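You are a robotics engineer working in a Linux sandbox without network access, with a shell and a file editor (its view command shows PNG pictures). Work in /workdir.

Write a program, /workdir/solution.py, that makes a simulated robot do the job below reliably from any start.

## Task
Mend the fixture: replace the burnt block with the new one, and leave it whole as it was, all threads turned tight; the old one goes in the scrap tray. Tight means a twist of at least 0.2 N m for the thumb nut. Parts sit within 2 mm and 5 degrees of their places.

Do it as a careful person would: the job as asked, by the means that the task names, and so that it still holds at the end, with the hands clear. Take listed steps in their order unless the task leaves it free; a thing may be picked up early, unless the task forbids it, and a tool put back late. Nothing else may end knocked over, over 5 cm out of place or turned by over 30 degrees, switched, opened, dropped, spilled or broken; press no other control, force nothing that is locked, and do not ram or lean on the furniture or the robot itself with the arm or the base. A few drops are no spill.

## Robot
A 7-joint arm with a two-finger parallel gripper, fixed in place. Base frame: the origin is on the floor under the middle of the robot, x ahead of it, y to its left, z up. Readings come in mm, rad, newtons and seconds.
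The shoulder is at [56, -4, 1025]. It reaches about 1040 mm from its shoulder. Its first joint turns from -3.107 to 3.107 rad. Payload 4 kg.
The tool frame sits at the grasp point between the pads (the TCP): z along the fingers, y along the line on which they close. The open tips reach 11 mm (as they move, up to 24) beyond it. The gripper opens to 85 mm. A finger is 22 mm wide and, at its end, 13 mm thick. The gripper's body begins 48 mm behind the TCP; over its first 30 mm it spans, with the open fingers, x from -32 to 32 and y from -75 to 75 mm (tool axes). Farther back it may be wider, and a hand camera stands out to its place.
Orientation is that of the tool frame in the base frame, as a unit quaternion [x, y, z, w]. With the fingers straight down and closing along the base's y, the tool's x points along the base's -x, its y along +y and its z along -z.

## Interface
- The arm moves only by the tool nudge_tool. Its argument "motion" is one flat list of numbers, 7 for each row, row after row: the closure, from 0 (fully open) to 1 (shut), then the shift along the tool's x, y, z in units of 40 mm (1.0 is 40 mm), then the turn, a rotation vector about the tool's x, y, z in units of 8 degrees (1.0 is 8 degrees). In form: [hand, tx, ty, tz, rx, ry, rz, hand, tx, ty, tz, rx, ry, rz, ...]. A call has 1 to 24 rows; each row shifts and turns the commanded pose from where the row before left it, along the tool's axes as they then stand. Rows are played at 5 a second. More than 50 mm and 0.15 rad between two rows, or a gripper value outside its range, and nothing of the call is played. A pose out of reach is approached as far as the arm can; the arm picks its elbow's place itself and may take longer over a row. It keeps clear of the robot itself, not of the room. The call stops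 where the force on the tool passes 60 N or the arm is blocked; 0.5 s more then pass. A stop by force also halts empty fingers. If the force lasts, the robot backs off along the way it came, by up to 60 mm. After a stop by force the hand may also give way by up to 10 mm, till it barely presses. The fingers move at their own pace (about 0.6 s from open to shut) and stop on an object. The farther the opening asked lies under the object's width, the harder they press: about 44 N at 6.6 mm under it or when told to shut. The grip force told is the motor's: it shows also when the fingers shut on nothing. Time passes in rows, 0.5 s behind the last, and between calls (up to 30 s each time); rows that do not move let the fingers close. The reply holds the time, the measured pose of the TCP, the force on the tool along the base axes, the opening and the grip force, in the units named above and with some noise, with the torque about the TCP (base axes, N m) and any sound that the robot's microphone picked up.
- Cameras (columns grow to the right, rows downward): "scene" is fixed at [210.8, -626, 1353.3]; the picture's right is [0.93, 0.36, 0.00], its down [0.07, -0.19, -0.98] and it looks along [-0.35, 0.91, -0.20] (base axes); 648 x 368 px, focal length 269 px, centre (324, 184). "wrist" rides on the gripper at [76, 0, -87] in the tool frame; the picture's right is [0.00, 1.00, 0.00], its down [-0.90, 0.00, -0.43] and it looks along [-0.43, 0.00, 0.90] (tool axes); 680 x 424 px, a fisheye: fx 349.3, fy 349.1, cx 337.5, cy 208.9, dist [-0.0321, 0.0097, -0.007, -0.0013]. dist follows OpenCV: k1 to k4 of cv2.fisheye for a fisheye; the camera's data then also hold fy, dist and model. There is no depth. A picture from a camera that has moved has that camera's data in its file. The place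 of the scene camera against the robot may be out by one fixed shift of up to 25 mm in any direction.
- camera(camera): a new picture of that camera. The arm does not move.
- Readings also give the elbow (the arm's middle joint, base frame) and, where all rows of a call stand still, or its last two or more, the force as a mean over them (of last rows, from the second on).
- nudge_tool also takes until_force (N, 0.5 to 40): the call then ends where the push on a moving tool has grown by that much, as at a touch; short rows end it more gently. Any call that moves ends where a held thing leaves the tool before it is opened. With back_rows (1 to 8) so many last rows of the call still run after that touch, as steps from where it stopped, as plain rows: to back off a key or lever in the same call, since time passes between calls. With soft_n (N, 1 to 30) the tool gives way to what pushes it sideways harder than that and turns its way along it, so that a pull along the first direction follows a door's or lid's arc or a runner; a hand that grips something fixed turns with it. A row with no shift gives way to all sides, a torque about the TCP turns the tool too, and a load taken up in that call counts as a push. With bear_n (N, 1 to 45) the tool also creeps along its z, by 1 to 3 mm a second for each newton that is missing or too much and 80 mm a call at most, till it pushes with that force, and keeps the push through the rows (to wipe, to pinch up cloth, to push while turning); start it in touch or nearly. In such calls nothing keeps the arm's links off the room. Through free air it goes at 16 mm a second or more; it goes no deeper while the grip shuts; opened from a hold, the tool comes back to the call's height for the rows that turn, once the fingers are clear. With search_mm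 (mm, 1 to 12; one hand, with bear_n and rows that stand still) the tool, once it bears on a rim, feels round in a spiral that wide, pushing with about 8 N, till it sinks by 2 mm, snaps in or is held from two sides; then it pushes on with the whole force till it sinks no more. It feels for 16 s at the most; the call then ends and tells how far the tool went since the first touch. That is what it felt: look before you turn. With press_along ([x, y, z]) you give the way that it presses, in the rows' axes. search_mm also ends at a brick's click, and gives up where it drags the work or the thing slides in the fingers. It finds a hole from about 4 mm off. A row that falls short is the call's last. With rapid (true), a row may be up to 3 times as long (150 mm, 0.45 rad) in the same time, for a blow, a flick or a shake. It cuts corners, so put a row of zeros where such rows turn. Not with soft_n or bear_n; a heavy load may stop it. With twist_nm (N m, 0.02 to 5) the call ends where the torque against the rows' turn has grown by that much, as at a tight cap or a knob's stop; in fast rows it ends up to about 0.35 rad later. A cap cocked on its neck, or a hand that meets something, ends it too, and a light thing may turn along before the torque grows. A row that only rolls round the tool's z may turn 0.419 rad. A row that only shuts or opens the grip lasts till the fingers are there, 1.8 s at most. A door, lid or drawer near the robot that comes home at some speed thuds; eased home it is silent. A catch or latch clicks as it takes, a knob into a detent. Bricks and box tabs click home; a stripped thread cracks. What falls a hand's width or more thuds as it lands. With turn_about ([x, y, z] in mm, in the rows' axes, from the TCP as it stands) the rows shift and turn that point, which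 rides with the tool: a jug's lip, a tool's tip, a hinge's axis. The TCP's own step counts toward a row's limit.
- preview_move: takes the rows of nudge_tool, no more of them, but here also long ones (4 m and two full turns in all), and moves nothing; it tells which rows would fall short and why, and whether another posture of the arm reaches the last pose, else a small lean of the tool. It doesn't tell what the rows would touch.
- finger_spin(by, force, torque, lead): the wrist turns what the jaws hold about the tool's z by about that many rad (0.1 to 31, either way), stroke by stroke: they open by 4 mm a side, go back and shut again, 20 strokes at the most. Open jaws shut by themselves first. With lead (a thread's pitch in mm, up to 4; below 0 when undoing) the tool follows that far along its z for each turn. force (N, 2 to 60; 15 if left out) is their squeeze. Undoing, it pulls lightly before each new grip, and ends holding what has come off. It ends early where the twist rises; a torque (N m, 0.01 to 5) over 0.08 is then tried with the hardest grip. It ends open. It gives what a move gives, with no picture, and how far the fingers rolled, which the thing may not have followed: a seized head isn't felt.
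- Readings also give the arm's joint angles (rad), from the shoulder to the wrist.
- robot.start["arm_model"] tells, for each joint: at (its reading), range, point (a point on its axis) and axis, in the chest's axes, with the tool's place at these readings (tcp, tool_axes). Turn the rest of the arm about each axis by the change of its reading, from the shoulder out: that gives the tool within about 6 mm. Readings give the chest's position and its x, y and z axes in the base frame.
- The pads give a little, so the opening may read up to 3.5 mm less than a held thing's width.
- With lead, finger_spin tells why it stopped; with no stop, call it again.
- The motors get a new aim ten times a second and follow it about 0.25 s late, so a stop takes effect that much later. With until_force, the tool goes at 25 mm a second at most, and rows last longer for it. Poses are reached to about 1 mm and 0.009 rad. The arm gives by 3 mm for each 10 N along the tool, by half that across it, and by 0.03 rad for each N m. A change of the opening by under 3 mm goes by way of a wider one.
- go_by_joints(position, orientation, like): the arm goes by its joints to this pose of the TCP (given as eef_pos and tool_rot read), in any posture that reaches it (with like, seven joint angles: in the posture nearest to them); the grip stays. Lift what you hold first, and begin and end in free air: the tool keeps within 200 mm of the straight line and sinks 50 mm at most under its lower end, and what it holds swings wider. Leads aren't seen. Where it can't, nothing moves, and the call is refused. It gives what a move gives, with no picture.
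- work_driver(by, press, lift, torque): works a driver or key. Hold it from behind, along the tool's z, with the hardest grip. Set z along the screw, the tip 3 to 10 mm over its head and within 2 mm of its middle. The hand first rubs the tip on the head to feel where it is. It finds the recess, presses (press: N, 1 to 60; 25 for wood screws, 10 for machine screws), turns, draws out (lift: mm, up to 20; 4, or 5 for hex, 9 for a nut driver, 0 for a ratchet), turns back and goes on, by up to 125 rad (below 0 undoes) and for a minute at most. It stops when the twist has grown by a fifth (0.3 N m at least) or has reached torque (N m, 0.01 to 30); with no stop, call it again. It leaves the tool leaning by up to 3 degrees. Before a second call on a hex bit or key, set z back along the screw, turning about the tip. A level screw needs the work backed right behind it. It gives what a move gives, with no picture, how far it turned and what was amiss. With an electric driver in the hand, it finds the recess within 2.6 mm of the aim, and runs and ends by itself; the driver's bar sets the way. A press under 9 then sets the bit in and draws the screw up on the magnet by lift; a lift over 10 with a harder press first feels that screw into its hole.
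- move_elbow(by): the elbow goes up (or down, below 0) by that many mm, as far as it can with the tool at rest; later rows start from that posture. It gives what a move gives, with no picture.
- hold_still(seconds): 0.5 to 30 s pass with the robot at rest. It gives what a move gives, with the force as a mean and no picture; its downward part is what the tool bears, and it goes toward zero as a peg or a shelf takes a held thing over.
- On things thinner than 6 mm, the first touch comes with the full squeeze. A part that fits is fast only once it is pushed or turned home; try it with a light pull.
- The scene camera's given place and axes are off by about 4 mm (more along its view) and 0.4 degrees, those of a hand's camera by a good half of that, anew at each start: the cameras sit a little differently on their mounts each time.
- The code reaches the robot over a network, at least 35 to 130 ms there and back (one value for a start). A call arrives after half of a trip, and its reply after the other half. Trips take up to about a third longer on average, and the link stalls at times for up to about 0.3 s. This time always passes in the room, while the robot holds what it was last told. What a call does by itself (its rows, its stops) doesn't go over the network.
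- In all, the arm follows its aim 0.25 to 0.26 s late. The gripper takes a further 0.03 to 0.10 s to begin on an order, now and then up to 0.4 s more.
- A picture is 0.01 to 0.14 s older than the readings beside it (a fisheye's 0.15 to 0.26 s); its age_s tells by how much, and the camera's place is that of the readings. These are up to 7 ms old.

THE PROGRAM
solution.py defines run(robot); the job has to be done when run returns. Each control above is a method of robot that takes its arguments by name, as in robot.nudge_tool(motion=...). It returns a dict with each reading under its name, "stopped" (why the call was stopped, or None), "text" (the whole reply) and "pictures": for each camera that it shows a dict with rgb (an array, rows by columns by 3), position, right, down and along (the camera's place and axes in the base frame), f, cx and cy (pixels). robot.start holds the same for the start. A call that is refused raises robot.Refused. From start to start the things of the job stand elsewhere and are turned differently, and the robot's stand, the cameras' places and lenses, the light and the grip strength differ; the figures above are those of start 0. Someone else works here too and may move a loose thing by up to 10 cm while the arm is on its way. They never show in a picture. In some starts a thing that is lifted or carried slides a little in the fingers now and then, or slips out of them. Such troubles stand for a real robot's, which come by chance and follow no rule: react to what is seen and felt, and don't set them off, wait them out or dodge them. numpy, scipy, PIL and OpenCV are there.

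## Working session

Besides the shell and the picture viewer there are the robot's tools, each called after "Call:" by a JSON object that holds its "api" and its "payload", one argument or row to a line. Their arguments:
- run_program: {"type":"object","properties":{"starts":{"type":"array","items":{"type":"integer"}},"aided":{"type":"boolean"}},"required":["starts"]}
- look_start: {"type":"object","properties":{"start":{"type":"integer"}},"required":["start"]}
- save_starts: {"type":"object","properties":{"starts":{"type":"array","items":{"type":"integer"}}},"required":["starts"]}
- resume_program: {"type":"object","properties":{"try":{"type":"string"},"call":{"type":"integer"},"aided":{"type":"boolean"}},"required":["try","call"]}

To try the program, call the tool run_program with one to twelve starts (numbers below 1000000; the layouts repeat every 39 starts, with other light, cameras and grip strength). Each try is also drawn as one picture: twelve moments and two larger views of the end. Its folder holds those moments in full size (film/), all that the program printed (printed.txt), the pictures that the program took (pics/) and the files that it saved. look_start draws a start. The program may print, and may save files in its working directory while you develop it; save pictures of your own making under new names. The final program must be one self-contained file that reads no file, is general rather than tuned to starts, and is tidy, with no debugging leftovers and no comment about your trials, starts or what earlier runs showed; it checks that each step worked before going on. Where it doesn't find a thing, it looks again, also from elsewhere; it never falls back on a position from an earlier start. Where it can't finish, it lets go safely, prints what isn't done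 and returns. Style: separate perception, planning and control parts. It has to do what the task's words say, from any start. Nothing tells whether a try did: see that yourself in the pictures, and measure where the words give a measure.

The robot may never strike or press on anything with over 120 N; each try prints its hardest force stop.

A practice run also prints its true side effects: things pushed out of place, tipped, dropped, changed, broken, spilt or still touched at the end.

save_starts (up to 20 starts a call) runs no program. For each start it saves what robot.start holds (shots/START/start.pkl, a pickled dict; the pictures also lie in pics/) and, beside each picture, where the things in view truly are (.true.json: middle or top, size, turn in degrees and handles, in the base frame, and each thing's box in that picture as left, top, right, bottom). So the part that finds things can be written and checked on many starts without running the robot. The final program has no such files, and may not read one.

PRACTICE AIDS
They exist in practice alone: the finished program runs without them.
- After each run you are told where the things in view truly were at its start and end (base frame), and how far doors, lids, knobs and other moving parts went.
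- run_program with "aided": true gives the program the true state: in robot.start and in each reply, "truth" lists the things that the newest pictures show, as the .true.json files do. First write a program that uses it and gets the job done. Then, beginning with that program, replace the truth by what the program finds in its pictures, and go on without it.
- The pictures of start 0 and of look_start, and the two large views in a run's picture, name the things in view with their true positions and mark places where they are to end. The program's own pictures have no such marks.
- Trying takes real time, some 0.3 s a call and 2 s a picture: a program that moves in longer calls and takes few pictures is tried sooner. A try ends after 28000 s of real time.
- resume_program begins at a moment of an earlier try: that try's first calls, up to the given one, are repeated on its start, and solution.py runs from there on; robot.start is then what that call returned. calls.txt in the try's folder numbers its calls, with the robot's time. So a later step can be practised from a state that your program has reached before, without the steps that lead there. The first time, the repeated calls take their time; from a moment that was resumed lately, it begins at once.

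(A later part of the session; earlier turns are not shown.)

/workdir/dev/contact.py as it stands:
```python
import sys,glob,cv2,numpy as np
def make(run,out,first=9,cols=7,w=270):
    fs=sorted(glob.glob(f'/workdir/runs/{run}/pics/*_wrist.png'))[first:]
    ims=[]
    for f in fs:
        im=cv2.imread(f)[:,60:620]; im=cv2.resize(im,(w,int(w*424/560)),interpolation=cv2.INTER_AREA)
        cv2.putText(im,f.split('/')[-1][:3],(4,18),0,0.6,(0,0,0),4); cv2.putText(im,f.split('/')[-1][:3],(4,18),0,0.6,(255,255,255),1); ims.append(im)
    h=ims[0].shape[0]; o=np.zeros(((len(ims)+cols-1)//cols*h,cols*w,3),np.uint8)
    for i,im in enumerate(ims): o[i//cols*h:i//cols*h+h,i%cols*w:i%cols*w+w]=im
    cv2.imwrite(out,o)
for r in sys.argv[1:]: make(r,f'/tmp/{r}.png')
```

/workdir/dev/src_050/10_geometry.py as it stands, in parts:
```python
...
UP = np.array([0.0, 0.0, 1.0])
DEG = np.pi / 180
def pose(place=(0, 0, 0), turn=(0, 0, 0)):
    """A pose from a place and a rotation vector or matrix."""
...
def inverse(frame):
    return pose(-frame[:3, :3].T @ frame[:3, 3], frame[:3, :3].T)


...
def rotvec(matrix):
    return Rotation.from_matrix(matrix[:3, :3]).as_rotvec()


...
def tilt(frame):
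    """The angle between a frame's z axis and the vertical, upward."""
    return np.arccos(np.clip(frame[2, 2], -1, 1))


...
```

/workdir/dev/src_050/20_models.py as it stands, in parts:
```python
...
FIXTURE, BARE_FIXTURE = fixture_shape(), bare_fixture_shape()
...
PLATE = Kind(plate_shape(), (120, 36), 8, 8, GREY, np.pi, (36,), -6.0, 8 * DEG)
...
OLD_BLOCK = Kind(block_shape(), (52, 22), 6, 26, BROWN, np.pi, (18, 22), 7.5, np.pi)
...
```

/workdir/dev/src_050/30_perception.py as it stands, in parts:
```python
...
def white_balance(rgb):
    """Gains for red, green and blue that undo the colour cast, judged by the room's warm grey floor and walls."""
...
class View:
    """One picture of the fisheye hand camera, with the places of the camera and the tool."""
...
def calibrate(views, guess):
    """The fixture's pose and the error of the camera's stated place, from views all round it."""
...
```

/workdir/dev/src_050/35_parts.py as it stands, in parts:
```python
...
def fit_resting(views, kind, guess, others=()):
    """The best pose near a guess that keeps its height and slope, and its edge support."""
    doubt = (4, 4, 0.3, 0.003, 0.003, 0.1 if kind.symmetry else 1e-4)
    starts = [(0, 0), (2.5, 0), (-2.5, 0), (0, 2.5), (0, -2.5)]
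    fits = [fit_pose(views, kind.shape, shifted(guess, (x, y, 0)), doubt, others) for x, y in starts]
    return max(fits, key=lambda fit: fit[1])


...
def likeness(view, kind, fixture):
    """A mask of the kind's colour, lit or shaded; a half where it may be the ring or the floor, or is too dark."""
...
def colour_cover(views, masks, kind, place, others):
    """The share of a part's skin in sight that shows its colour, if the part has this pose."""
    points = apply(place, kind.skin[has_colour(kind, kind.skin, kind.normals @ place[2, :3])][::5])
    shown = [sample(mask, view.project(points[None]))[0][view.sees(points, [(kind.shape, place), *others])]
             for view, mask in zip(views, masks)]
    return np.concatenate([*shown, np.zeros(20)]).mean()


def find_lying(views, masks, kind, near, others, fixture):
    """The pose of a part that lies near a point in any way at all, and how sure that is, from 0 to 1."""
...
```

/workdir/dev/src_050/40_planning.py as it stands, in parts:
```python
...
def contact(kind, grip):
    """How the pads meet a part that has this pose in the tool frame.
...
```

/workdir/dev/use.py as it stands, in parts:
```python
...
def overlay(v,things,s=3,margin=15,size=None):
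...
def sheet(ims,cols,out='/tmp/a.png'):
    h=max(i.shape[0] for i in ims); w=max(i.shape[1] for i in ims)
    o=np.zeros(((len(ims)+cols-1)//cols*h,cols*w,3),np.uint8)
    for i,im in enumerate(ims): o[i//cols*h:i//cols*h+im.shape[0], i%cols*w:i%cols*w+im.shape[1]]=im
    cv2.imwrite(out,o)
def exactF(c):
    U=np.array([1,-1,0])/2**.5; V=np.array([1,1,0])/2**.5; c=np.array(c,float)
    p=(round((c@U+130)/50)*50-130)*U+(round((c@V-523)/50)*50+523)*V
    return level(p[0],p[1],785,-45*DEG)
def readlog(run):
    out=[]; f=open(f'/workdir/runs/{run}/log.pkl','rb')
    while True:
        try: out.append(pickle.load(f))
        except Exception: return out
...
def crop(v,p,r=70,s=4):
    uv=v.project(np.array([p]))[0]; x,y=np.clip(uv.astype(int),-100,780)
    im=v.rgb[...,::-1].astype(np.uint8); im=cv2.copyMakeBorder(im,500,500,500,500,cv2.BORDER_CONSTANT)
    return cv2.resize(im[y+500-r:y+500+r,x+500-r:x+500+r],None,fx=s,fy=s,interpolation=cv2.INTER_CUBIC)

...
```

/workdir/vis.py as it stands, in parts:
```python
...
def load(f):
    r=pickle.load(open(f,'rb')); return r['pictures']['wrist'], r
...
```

Call:
{"api": "run_program", "payload": {
  "starts": [777723,130860,566657,949294,482400,229872,596543,896470,225330,782221,817880,588959],
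  "aided": false
}}

```text
start 777723: the program ran to its end; ended at 718 s after 427 calls; force stops 0; side effects: none; picture: runs/050_start777723/film.png
truly, at the start (base frame, mm): new block middle [398.0, 446.0, 763.0], turned 108.0 degrees; clamp plate middle [278.0, 532.0, 795.0], turned -45.0 degrees; thumb nut middle [245.0, 565.0, 807.0], turned -45.0 degrees; thumb nut middle [310.0, 500.0, 807.0], turned -45.0 degrees; burnt block middle [278.0, 532.0, 798.0], turned -45.0 degrees; scrap tray top [520.0, 349.0, 754.0], turned -58.0 degrees; scrap tray middle [520.0, 349.0, 765.0], turned -58.0 degrees
truly, at the end (base frame, mm): new block middle [278.0, 532.0, 798.0], turned 135.0 degrees; clamp plate middle [278.0, 532.0, 795.0], turned -45.0 degrees; thumb nut middle [245.0, 565.0, 807.0], turned 32.0 degrees; thumb nut middle [310.0, 500.0, 807.0], turned 171.0 degrees; burnt block middle [519.0, 349.0, 767.0], turned -76.0 degrees; scrap tray middle [520.0, 349.0, 765.0], turned -58.0 degrees
The fixture is mended.

start 130860: the program ran to its end; ended at 777 s after 463 calls; force stops 0; side effects: none; picture: runs/050_start130860/film.png
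truly, at the start (base frame, mm): new block middle [399.0, 420.0, 763.0], turned -21.0 degrees; clamp plate middle [243.0, 497.0, 795.0], turned -45.0 degrees; thumb nut middle [210.0, 530.0, 807.0], turned -45.0 degrees; thumb nut middle [275.0, 465.0, 807.0], turned -45.0 degrees; burnt block middle [243.0, 497.0, 798.0], turned -45.0 degrees; scrap tray top [497.0, 313.0, 754.0], turned 119.0 degrees
truly, at the end (base frame, mm): new block middle [243.0, 497.0, 798.0], turned -45.0 degrees; clamp plate middle [242.0, 497.0, 795.0], turned -45.0 degrees; thumb nut middle [210.0, 530.0, 807.0], turned 36.0 degrees; thumb nut middle [275.0, 465.0, 807.0], turned 164.0 degrees; burnt block middle [498.0, 313.0, 767.0], turned -79.0 degrees; scrap tray top [497.0, 313.0, 754.0], turned 119.0 degrees; scrap tray middle [497.0, 313.0, 765.0], turned 119.0 degrees
The fixture is mended.

start 566657: the program ran to its end; ended at 839 s after 522 calls; force stops 0; side effects: none; picture: runs/050_start566657/film.png
truly, at the start (base frame, mm): new block middle [342.0, 454.0, 763.0], turned 114.0 degrees; clamp plate middle [207.0, 532.0, 795.0], turned -45.0 degrees; thumb nut middle [175.0, 565.0, 807.0], turned -45.0 degrees; thumb nut middle [240.0, 500.0, 807.0], turned -45.0 degrees; burnt block middle [207.0, 532.0, 798.0], turned -45.0 degrees; scrap tray top [466.0, 323.0, 754.0], turned -44.0 degrees; scrap tray middle [466.0, 323.0, 765.0], turned -44.0 degrees
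truly, at the end (base frame, mm): new block middle [207.0, 533.0, 798.0], turned 135.0 degrees; clamp plate middle [207.0, 532.0, 795.0], turned -45.0 degrees; thumb nut middle [175.0, 565.0, 807.0], turned 47.0 degrees; thumb nut middle [240.0, 500.0, 807.0], turned 167.0 degrees; burnt block middle [464.0, 323.0, 767.0], turned -77.0 degrees; scrap tray top [466.0, 323.0, 754.0], turned -44.0 degrees; scrap tray middle [466.0, 323.0, 765.0], turned -44.0 degrees
The fixture is mended.

start 949294: the program ran to its end; ended at 823 s after 490 calls; force stops 0; side effects: none; picture: runs/050_start949294/film.png
truly, at the start (base frame, mm): new block middle [397.0, 510.0, 763.0], turned 107.0 degrees; clamp plate middle [278.0, 603.0, 795.0], turned -45.0 degrees; thumb nut middle [245.0, 636.0, 807.0], turned -45.0 degrees; thumb nut middle [310.0, 571.0, 807.0], turned -45.0 degrees; burnt block middle [278.0, 603.0, 798.0], turned -45.0 degrees; scrap tray top [543.0, 419.0, 754.0], turned -57.0 degrees; scrap tray middle [543.0, 419.0, 765.0], turned -57.0 degrees
truly, at the end (base frame, mm): new block middle [278.0, 603.0, 798.0], turned 135.0 degrees; clamp plate middle [278.0, 603.0, 795.0], turned -45.0 degrees; thumb nut middle [245.0, 636.0, 807.0], turned 32.0 degrees; thumb nut middle [310.0, 571.0, 807.0], turned 169.0 degrees; burnt block middle [546.0, 419.0, 767.0], turned -74.0 degrees; scrap tray top [543.0, 419.0, 754.0], turned -57.0 degrees; scrap tray middle [543.0, 419.0, 765.0], turned -57.0 degrees; leaflet middle [77.0, 931.0, 883.0], turned -33.0 degrees
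The fixture is mended.

start 482400: the program crashed; ended at 374 s after 204 calls; force stops 0; side effects: fx burnt is still touched; picture: runs/050_start482400/film.png
truly, at the start (base frame, mm): new block middle [382.0, 349.0, 763.0], turned -154.0 degrees; clamp plate middle [278.0, 462.0, 795.0], turned -45.0 degrees; thumb nut middle [245.0, 494.0, 807.0], turned -45.0 degrees; thumb nut middle [310.0, 429.0, 807.0], turned -45.0 degrees; burnt block middle [278.0, 462.0, 798.0], turned -45.0 degrees; scrap tray top [514.0, 322.0, 754.0], turned -34.0 degrees
truly, at the end (base frame, mm): new block middle [382.0, 349.0, 763.0], turned -154.0 degrees; clamp plate middle [313.0, 497.0, 796.0], turned -45.0 degrees; thumb nut middle [318.0, 552.0, 793.0], turned 90.0 degrees; thumb nut middle [368.0, 501.0, 793.0], turned -114.0 degrees; burnt block middle [278.0, 462.0, 798.0], turned -45.0 degrees; scrap tray top [514.0, 322.0, 754.0], turned -34.0 degrees; scrap tray middle [514.0, 322.0, 765.0], turned -34.0 degrees; leaflet middle [85.0, 775.0, 883.0], turned -32.0 degrees
Traceback (most recent call last):
  File "solution.py", line 1718, in run
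    step()
    ~~~~^^
  File "solution.py", line 1586, in scrap
    self.persist(attempt, "the burnt block could not be laid in the tray")
    ~~~~~~~~~~~~^^^^^^^^^^^^^^^^^^^^^^^^^^^^^^^^^^^^^^^^^^^^^^^^^^^^^^^^^^
  File "solution.py", line 1508, in persist
    if attempt():
       ~~~~~~~^^
  File "solution.py", line 1576, in attempt
    self.pick(block)
    ~~~~~~~~~^^^^^^^
  File "solution.py", line 1367, in pick
    self.lay_out(part)
    ~~~~~~~~~~~~^^^^^^
  File "solution.py", line 1422, in lay_out
    goal = plan_lay_out(part.kind, self.grip, arm.load, part.rest, self.obstacles(part), self.reach, arm.bearing)
  File "solution.py", line 851, in plan_lay_out
    tools = [spot @ level(0, 0, 0, yaw * DEG - lengthwise) @ tool
             ~~~~~^~~~~~~~~~~~~~~~~~~~~~~~~~~~~~~~~~~~~~~~
ValueError: matmul: Input operand 0 does not have enough dimensions (has 0, gufunc core with signature (n?,k),(k,m?)->(n?,m?) requires 1)

start 229872: the program ran to its end; ended at 760 s after 439 calls; force stops 0; side effects: none; picture: runs/050_start229872/film.png
truly, at the start (base frame, mm): new block middle [214.0, 492.0, 763.0], turned 145.0 degrees; clamp plate middle [136.0, 603.0, 795.0], turned -45.0 degrees; thumb nut middle [104.0, 636.0, 807.0], turned -45.0 degrees; thumb nut middle [169.0, 571.0, 807.0], turned -45.0 degrees; burnt block middle [136.0, 603.0, 798.0], turned -45.0 degrees; scrap tray top [373.0, 469.0, 754.0], turned -56.0 degrees
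truly, at the end (base frame, mm): new block middle [137.0, 603.0, 798.0], turned 135.0 degrees; clamp plate middle [136.0, 603.0, 795.0], turned -45.0 degrees; thumb nut middle [104.0, 636.0, 807.0], turned -171.0 degrees; thumb nut middle [169.0, 571.0, 807.0], turned 179.0 degrees; burnt block middle [374.0, 471.0, 767.0], turned -72.0 degrees; scrap tray top [373.0, 469.0, 754.0], turned -56.0 degrees; scrap tray middle [373.0, 469.0, 765.0], turned -56.0 degrees
The fixture is mended.

start 596543: the program ran to its end; ended at 744 s after 427 calls; force stops 0; side effects: none; picture: runs/050_start596543/film.png
truly, at the start (base frame, mm): new block middle [422.0, 548.0, 763.0], turned 140.0 degrees; clamp plate middle [207.0, 603.0, 795.0], turned -45.0 degrees; thumb nut middle [175.0, 636.0, 807.0], turned -45.0 degrees; thumb nut middle [240.0, 571.0, 807.0], turned -45.0 degrees; burnt block middle [207.0, 603.0, 798.0], turned -45.0 degrees; scrap tray top [507.0, 452.0, 754.0], turned -35.0 degrees
truly, at the end (base frame, mm): new block middle [207.0, 603.0, 798.0], turned 135.0 degrees; clamp plate middle [207.0, 604.0, 795.0], turned -45.0 degrees; thumb nut middle [175.0, 636.0, 807.0], turned -169.0 degrees; thumb nut middle [240.0, 571.0, 807.0], turned 171.0 degrees; burnt block middle [508.0, 452.0, 767.0], turned -76.0 degrees; scrap tray top [507.0, 452.0, 754.0], turned -35.0 degrees; scrap tray middle [507.0, 452.0, 765.0], turned -35.0 degrees; leaflet middle [-5.0, 940.0, 883.0], turned -32.0 degrees
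The fixture is mended.

start 896470: the program ran to its end; ended at 793 s after 465 calls; force stops 0; side effects: none; picture: runs/050_start896470/film.png
truly, at the start (base frame, mm): new block middle [373.0, 497.0, 763.0], turned 13.0 degrees; clamp plate middle [207.0, 532.0, 795.0], turned -45.0 degrees; thumb nut middle [175.0, 565.0, 807.0], turned -45.0 degrees; thumb nut middle [240.0, 500.0, 807.0], turned -45.0 degrees; burnt block middle [207.0, 532.0, 798.0], turned -45.0 degrees; scrap tray top [481.0, 400.0, 754.0], turned -42.0 degrees; scrap tray middle [481.0, 400.0, 765.0], turned -42.0 degrees
truly, at the end (base frame, mm): new block middle [207.0, 532.0, 798.0], turned -45.0 degrees; clamp plate middle [207.0, 532.0, 795.0], turned -45.0 degrees; thumb nut middle [175.0, 565.0, 807.0], turned -164.0 degrees; thumb nut middle [240.0, 500.0, 807.0], turned 168.0 degrees; burnt block middle [478.0, 402.0, 767.0], turned -76.0 degrees; scrap tray top [481.0, 400.0, 754.0], turned -42.0 degrees; scrap tray middle [481.0, 400.0, 765.0], turned -42.0 degrees
The fixture is mended.

start 225330: the program ran to its end; ended at 796 s after 463 calls; force stops 0; side effects: none; picture: runs/050_start225330/film.png
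truly, at the start (base frame, mm): new block middle [296.0, 445.0, 763.0], turned 22.0 degrees; clamp plate middle [207.0, 532.0, 795.0], turned -45.0 degrees; thumb nut middle [175.0, 565.0, 807.0], turned -45.0 degrees; thumb nut middle [240.0, 500.0, 807.0], turned -45.0 degrees; burnt block middle [207.0, 532.0, 798.0], turned -45.0 degrees; scrap tray top [464.0, 427.0, 754.0], turned -45.0 degrees
truly, at the end (base frame, mm): new block middle [207.0, 532.0, 798.0], turned -44.0 degrees; clamp plate middle [207.0, 532.0, 795.0], turned -45.0 degrees; thumb nut middle [175.0, 565.0, 807.0], turned 39.0 degrees; thumb nut middle [240.0, 500.0, 807.0], turned 167.0 degrees; burnt block middle [463.0, 431.0, 767.0], turned -73.0 degrees; scrap tray top [464.0, 427.0, 754.0], turned -45.0 degrees; scrap tray middle [464.0, 427.0, 765.0], turned -45.0 degrees
The fixture is mended.

start 782221: the program ran to its end; ended at 814 s after 483 calls; force stops 0; side effects: none; picture: runs/050_start782221/film.png
truly, at the start (base frame, mm): new block middle [274.0, 518.0, 763.0], turned 110.0 degrees; clamp plate middle [101.0, 568.0, 795.0], turned -45.0 degrees; thumb nut middle [69.0, 600.0, 807.0], turned -45.0 degrees; thumb nut middle [134.0, 535.0, 807.0], turned -45.0 degrees; burnt block middle [101.0, 568.0, 798.0], turned -45.0 degrees; scrap tray top [353.0, 364.0, 754.0], turned -36.0 degrees; scrap tray middle [353.0, 364.0, 765.0], turned -36.0 degrees
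truly, at the end (base frame, mm): new block middle [101.0, 568.0, 798.0], turned 135.0 degrees; clamp plate middle [101.0, 567.0, 795.0], turned -45.0 degrees; thumb nut middle [69.0, 600.0, 807.0], turned -178.0 degrees; thumb nut middle [134.0, 535.0, 807.0], turned 179.0 degrees; burnt block middle [353.0, 367.0, 767.0], turned -79.0 degrees; scrap tray top [353.0, 364.0, 754.0], turned -36.0 degrees; scrap tray middle [353.0, 364.0, 765.0], turned -36.0 degrees; leaflet middle [-120.0, 923.0, 883.0], turned -33.0 degrees
The fixture is mended.

start 817880: the program ran to its end; ended at 862 s after 480 calls; force stops 0; side effects: none; picture: runs/050_start817880/film.png
truly, at the start (base frame, mm): new block middle [413.0, 580.0, 763.0], turned -36.0 degrees; clamp plate middle [243.0, 639.0, 795.0], turned -45.0 degrees; thumb nut middle [210.0, 671.0, 807.0], turned -45.0 degrees; thumb nut middle [275.0, 606.0, 807.0], turned -45.0 degrees; burnt block middle [243.0, 639.0, 798.0], turned -45.0 degrees; scrap tray top [486.0, 464.0, 754.0], turned -42.0 degrees; scrap tray middle [486.0, 464.0, 765.0], turned -42.0 degrees
truly, at the end (base frame, mm): new block middle [242.0, 639.0, 798.0], turned -45.0 degrees; clamp plate middle [242.0, 639.0, 795.0], turned -45.0 degrees; thumb nut middle [210.0, 671.0, 807.0], turned -172.0 degrees; thumb nut middle [275.0, 606.0, 807.0], turned 82.0 degrees; burnt block middle [486.0, 465.0, 767.0], turned -71.0 degrees; scrap tray top [486.0, 464.0, 754.0], turned -42.0 degrees; scrap tray middle [486.0, 464.0, 765.0], turned -42.0 degrees
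The fixture is mended.

start 588959: the program ran to its end; ended at 806 s after 481 calls; force stops 0; side effects: none; picture: runs/050_start588959/film.png
truly, at the start (base frame, mm): new block middle [387.0, 590.0, 763.0], turned 138.0 degrees; clamp plate middle [243.0, 639.0, 795.0], turned -45.0 degrees; thumb nut middle [210.0, 671.0, 807.0], turned -45.0 degrees; thumb nut middle [275.0, 606.0, 807.0], turned -45.0 degrees; burnt block middle [243.0, 639.0, 798.0], turned -45.0 degrees; scrap tray top [498.0, 495.0, 754.0], turned 44.0 degrees
truly, at the end (base frame, mm): new block middle [242.0, 639.0, 798.0], turned 135.0 degrees; clamp plate middle [242.0, 638.0, 795.0], turned -45.0 degrees; thumb nut middle [210.0, 671.0, 807.0], turned -172.0 degrees; thumb nut middle [275.0, 606.0, 807.0], turned 169.0 degrees; burnt block middle [498.0, 497.0, 767.0], turned -70.0 degrees; scrap tray top [498.0, 495.0, 754.0], turned 44.0 degrees; scrap tray middle [498.0, 495.0, 765.0], turned 44.0 degrees; leaflet middle [35.0, 961.0, 883.0], turned -37.0 degrees
The fixture is mended.
```

```bash
cd /workdir; python3 - <<'E'
import sys; sys.argv=['x']
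exec(open('dev/contact.py').read())
make('050_start482400','/tmp/b.png',first=9,cols=5,w=380)
E
sed -n 150,204p runs/050_start482400/calls.txt | tr '\n' ';'
```

```text
150 292.2 s nudge_tool;151 293.2 s nudge_tool;152 294.2 s nudge_tool;153 296.0 s nudge_tool;154 296.8 s nudge_tool;155 298.1 s nudge_tool;156 298.9 s nudge_tool;157 300.0 s hold_still;158 300.1 s camera;159 301.8 s nudge_tool;160 303.4 s nudge_tool;161 304.5 s hold_still;162 304.5 s camera;163 305.6 s nudge_tool;164 306.8 s nudge_tool;165 307.9 s hold_still;166 307.9 s camera;167 309.0 s nudge_tool;168 310.1 s hold_still;169 311.2 s hold_still;170 311.2 s camera;171 312.9 s nudge_tool;172 314.4 s nudge_tool;173 315.5 s hold_still;174 315.6 s camera;175 317.4 s nudge_tool;176 318.5 s hold_still;177 318.6 s camera;178 320.6 s nudge_tool;179 321.7 s hold_still;180 321.8 s camera;181 324.1 s nudge_tool;182 325.2 s hold_still;183 326.2 s hold_still;184 326.3 s camera;185 354.1 s nudge_tool;186 354.9 s nudge_tool;187 356.9 s nudge_tool;188 357.9 s nudge_tool;189 358.8 s nudge_tool;190 359.8 s nudge_tool;191 360.8 s nudge_tool;192 361.8 s nudge_tool;193 362.8 s nudge_tool;194 363.8 s nudge_tool;195 364.8 s nudge_tool;196 366.9 s nudge_tool;197 367.9 s nudge_tool;198 368.9 s nudge_tool;199 369.9 s nudge_tool;200 370.9 s nudge_tool;201 371.9 s nudge_tool;202 372.9 s nudge_tool;203 373.9 s nudge_tool;
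```

View /tmp/b.png

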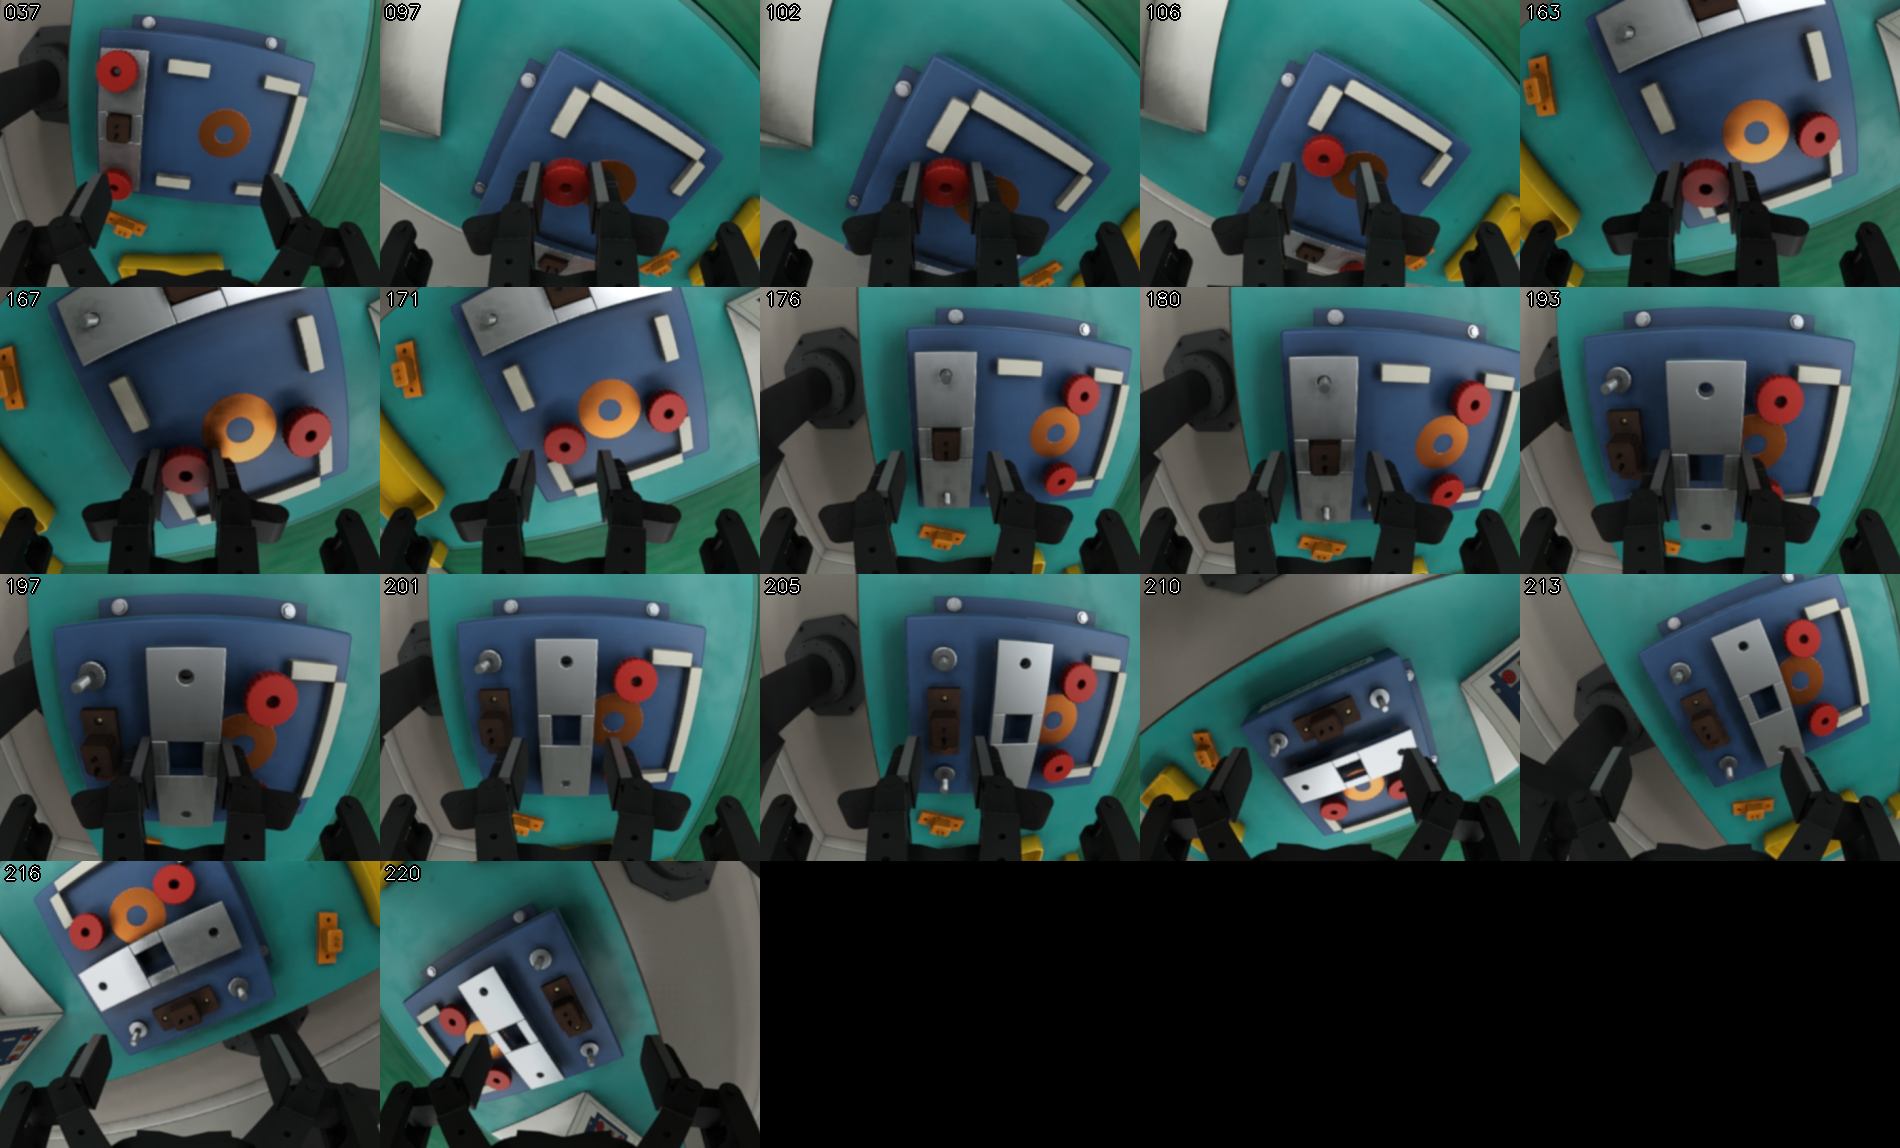

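```bash
cd /workdir && cat >> dev/use.py <<'E'

def views_from_pics(run, gaps=None):
    """Views of a final-build run, from its pics folder; the tool pose is derived from the camera's."""
    L=readlog('049_start16'); r=L[0][2]; p=r['pictures']['wrist']
    tool=pose(r['eef_pos'],Rotation.from_quat(r['tool_rot']).as_matrix())
    mount=inverse(tool)@pose(p['position'],rotvec(np.column_stack([p['right'],p['down'],p['along']])))
    out={}; gains=None
    for f in sorted(glob.glob(f'/workdir/runs/{run}/pics/*_wrist.png')):
        p=json.load(open(f[:-3]+'json')); p['rgb']=cv2.imread(f)[...,::-1].copy(); i=int(f.split('/')[-1][:3])
        if gains is None: gains=white_balance(p['rgb'])
        cam=pose(p['position'],rotvec(np.column_stack([p['right'],p['down'],p['along']])))
        out[i]=View(p,cam@inverse(mount),(gaps or {}).get(i,85),np.eye(4),gains)
    return out
E
cat > /tmp/t.py <<'E'
exec(open('/workdir/dev/use.py').read())
V=views_from_pics('050_start482400',{205:29,201:45}); ks=list(V); print(ks)
F,E,s=calibrate([V[k] for k in ks[4:10]],exactF((278,462)))
print(s,F[:3,3],E[:3,3])
for v in V.values(): v.camera=v.stated@E
others=[(BARE_FIXTURE,F),(PLATE.shape,F@pose((0,50,7)))]
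for k in (201,205,210,213,216,220):
    p,s=fit_resting([V[k]],OLD_BLOCK,F,others); print(k,s,(inverse(F)@p)[:3,3], colour_cover([V[k]],[likeness(V[k],OLD_BLOCK,F)],OLD_BLOCK,F,others))
vs=[V[k] for k in (210,213,216,220)]; masks=[likeness(v,OLD_BLOCK,F) for v in vs]
p,s=find_lying(vs,masks,OLD_BLOCK,F[:3,3]+12*UP,others,F); print(s,inverse(F)@p,tilt(p)/DEG)
sheet([overlay(V[205],[(OLD_BLOCK.shape,F)],s=6),crop(V[205],F[:3,3],55,6),overlay(V[216],[(OLD_BLOCK.shape,p)],s=6)],3)
E
python3 /tmp/t.py; cat dev/casts.py | head -40; ls shots | wc -l
```

```text
[0, 2, 8, 13, 17, 22, 26, 29, 34, 37, 97, 102, 106, 163, 167, 171, 176, 180, 193, 197, 201, 205, 210, 213, 216, 220]
exec(open('/workdir/dev/use.py').read())
import os
rows=[]
for s in sorted(int(d) for d in os.listdir('/workdir/shots') if d.isdigit()):
    S=pickle.load(open(f'/workdir/shots/{s}/start.pkl','rb'))
    T=json.load(open(f'/workdir/shots/{s}/pics/000_wrist.true.json'))['things']
    try: T2=json.load(open(f'/workdir/shots/{s}/pics/000_scene.true.json'))['things']
    except Exception: T2=[]
    v=View(S['pictures']['wrist'],pose(S['eef_pos'],Rotation.from_quat(S['tool_rot']).as_matrix()),S['finger_gap'],np.eye(4))
    R=Reach(S)
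    d=dict(s=s,az=R.outward(np.array(S['eef_pos']))/DEG,z=S['eef_pos'][2],ez=S['elbow'][2])
    allT=T+T2
    pl=[t for t in allT if t['name']=='clamp plate']
    if pl:
        c=np.array(pl[0]['centre']); d['faz']=R.outward(c)/DEG; d['fr']=np.hypot(*(c-R.shoulder)[:2])
    def med(points,things=()):
        ok=v.sees(points,things)
        if ok.mean()<0.5: return None
        px=v.project(points[ok]); h=sample(v.hsv,px[None],cv2.INTER_NEAREST)[0]; h[:,0]=(h[:,0]+60)%360-60
        return np.median(h,0)
    if pl:
        F=exactF(pl[0]['centre'][:2]+[0])  if False else level(*pl[0]['centre'][:2],785,-45*DEG)
        d['deck']=med(apply(F,circle(RING,34,24)[0]))
        d['plate']=med(apply(F,np.array([(x,y,13.8) for x in (-26,-22,-18,18,22,26) for y in (-8,0,8)])))
        d['ring']=med(apply(F,circle(RING,15,16)[0]))
        d['nut']=med(apply(F,np.vstack([circle((x,0,30),8,12)[0] for x in (-46,46)])))
    for t in allT:
        if t['name']=='new block' and 'nb' not in d:
            P=level(*t['centre'][:2],750,t['yaw']*DEG)
            d['nb']=med(apply(P,np.array([(x,y,19) for x in (-8,0,8) for y in (-4,0,4)])))
        if t['name']=='scrap tray' and 'tray' not in d:
            P=level(*t['top'][:2],750,t['yaw']*DEG)
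            d['tray']=med(apply(P,np.array([(x,y,4) for x in range(-40,41,10) for y in range(-40,41,10)])))
    teal=v.mask(TEAL)>0
    d['teal']=np.median(v.hsv[teal],0) if teal.sum()>3000 else None
    g=cv2.cvtColor(v.rgb,cv2.COLOR_RGB2GRAY); hp=g-cv2.GaussianBlur(g,(0,0),1.5)
    d['noise']=float(np.median(np.abs(hp))); d['sharp']=float(np.percentile(np.abs(hp),99.5)); d['mean']=float(g.mean())
    rows.append(d)
pickle.dump(rows,open('/tmp/casts.pkl','wb'))
for key in ('deck','plate','ring','nut','nb','tray','teal'):
199Traceback (most recent call last):
  File "/tmp/t.py", line 3, in <module>
    F,E,s=calibrate([V[k] for k in ks[4:10]],exactF((278,462)))
                                             ~~~~~~^^^^^^^^^^^
  File "<string>", line 24, in exactF
ValueError: matmul: Input operand 1 has a mismatch in its core dimension 0, with gufunc signature (n?,k),(k,m?)->(n?,m?) (size 3 is different from 2)
```

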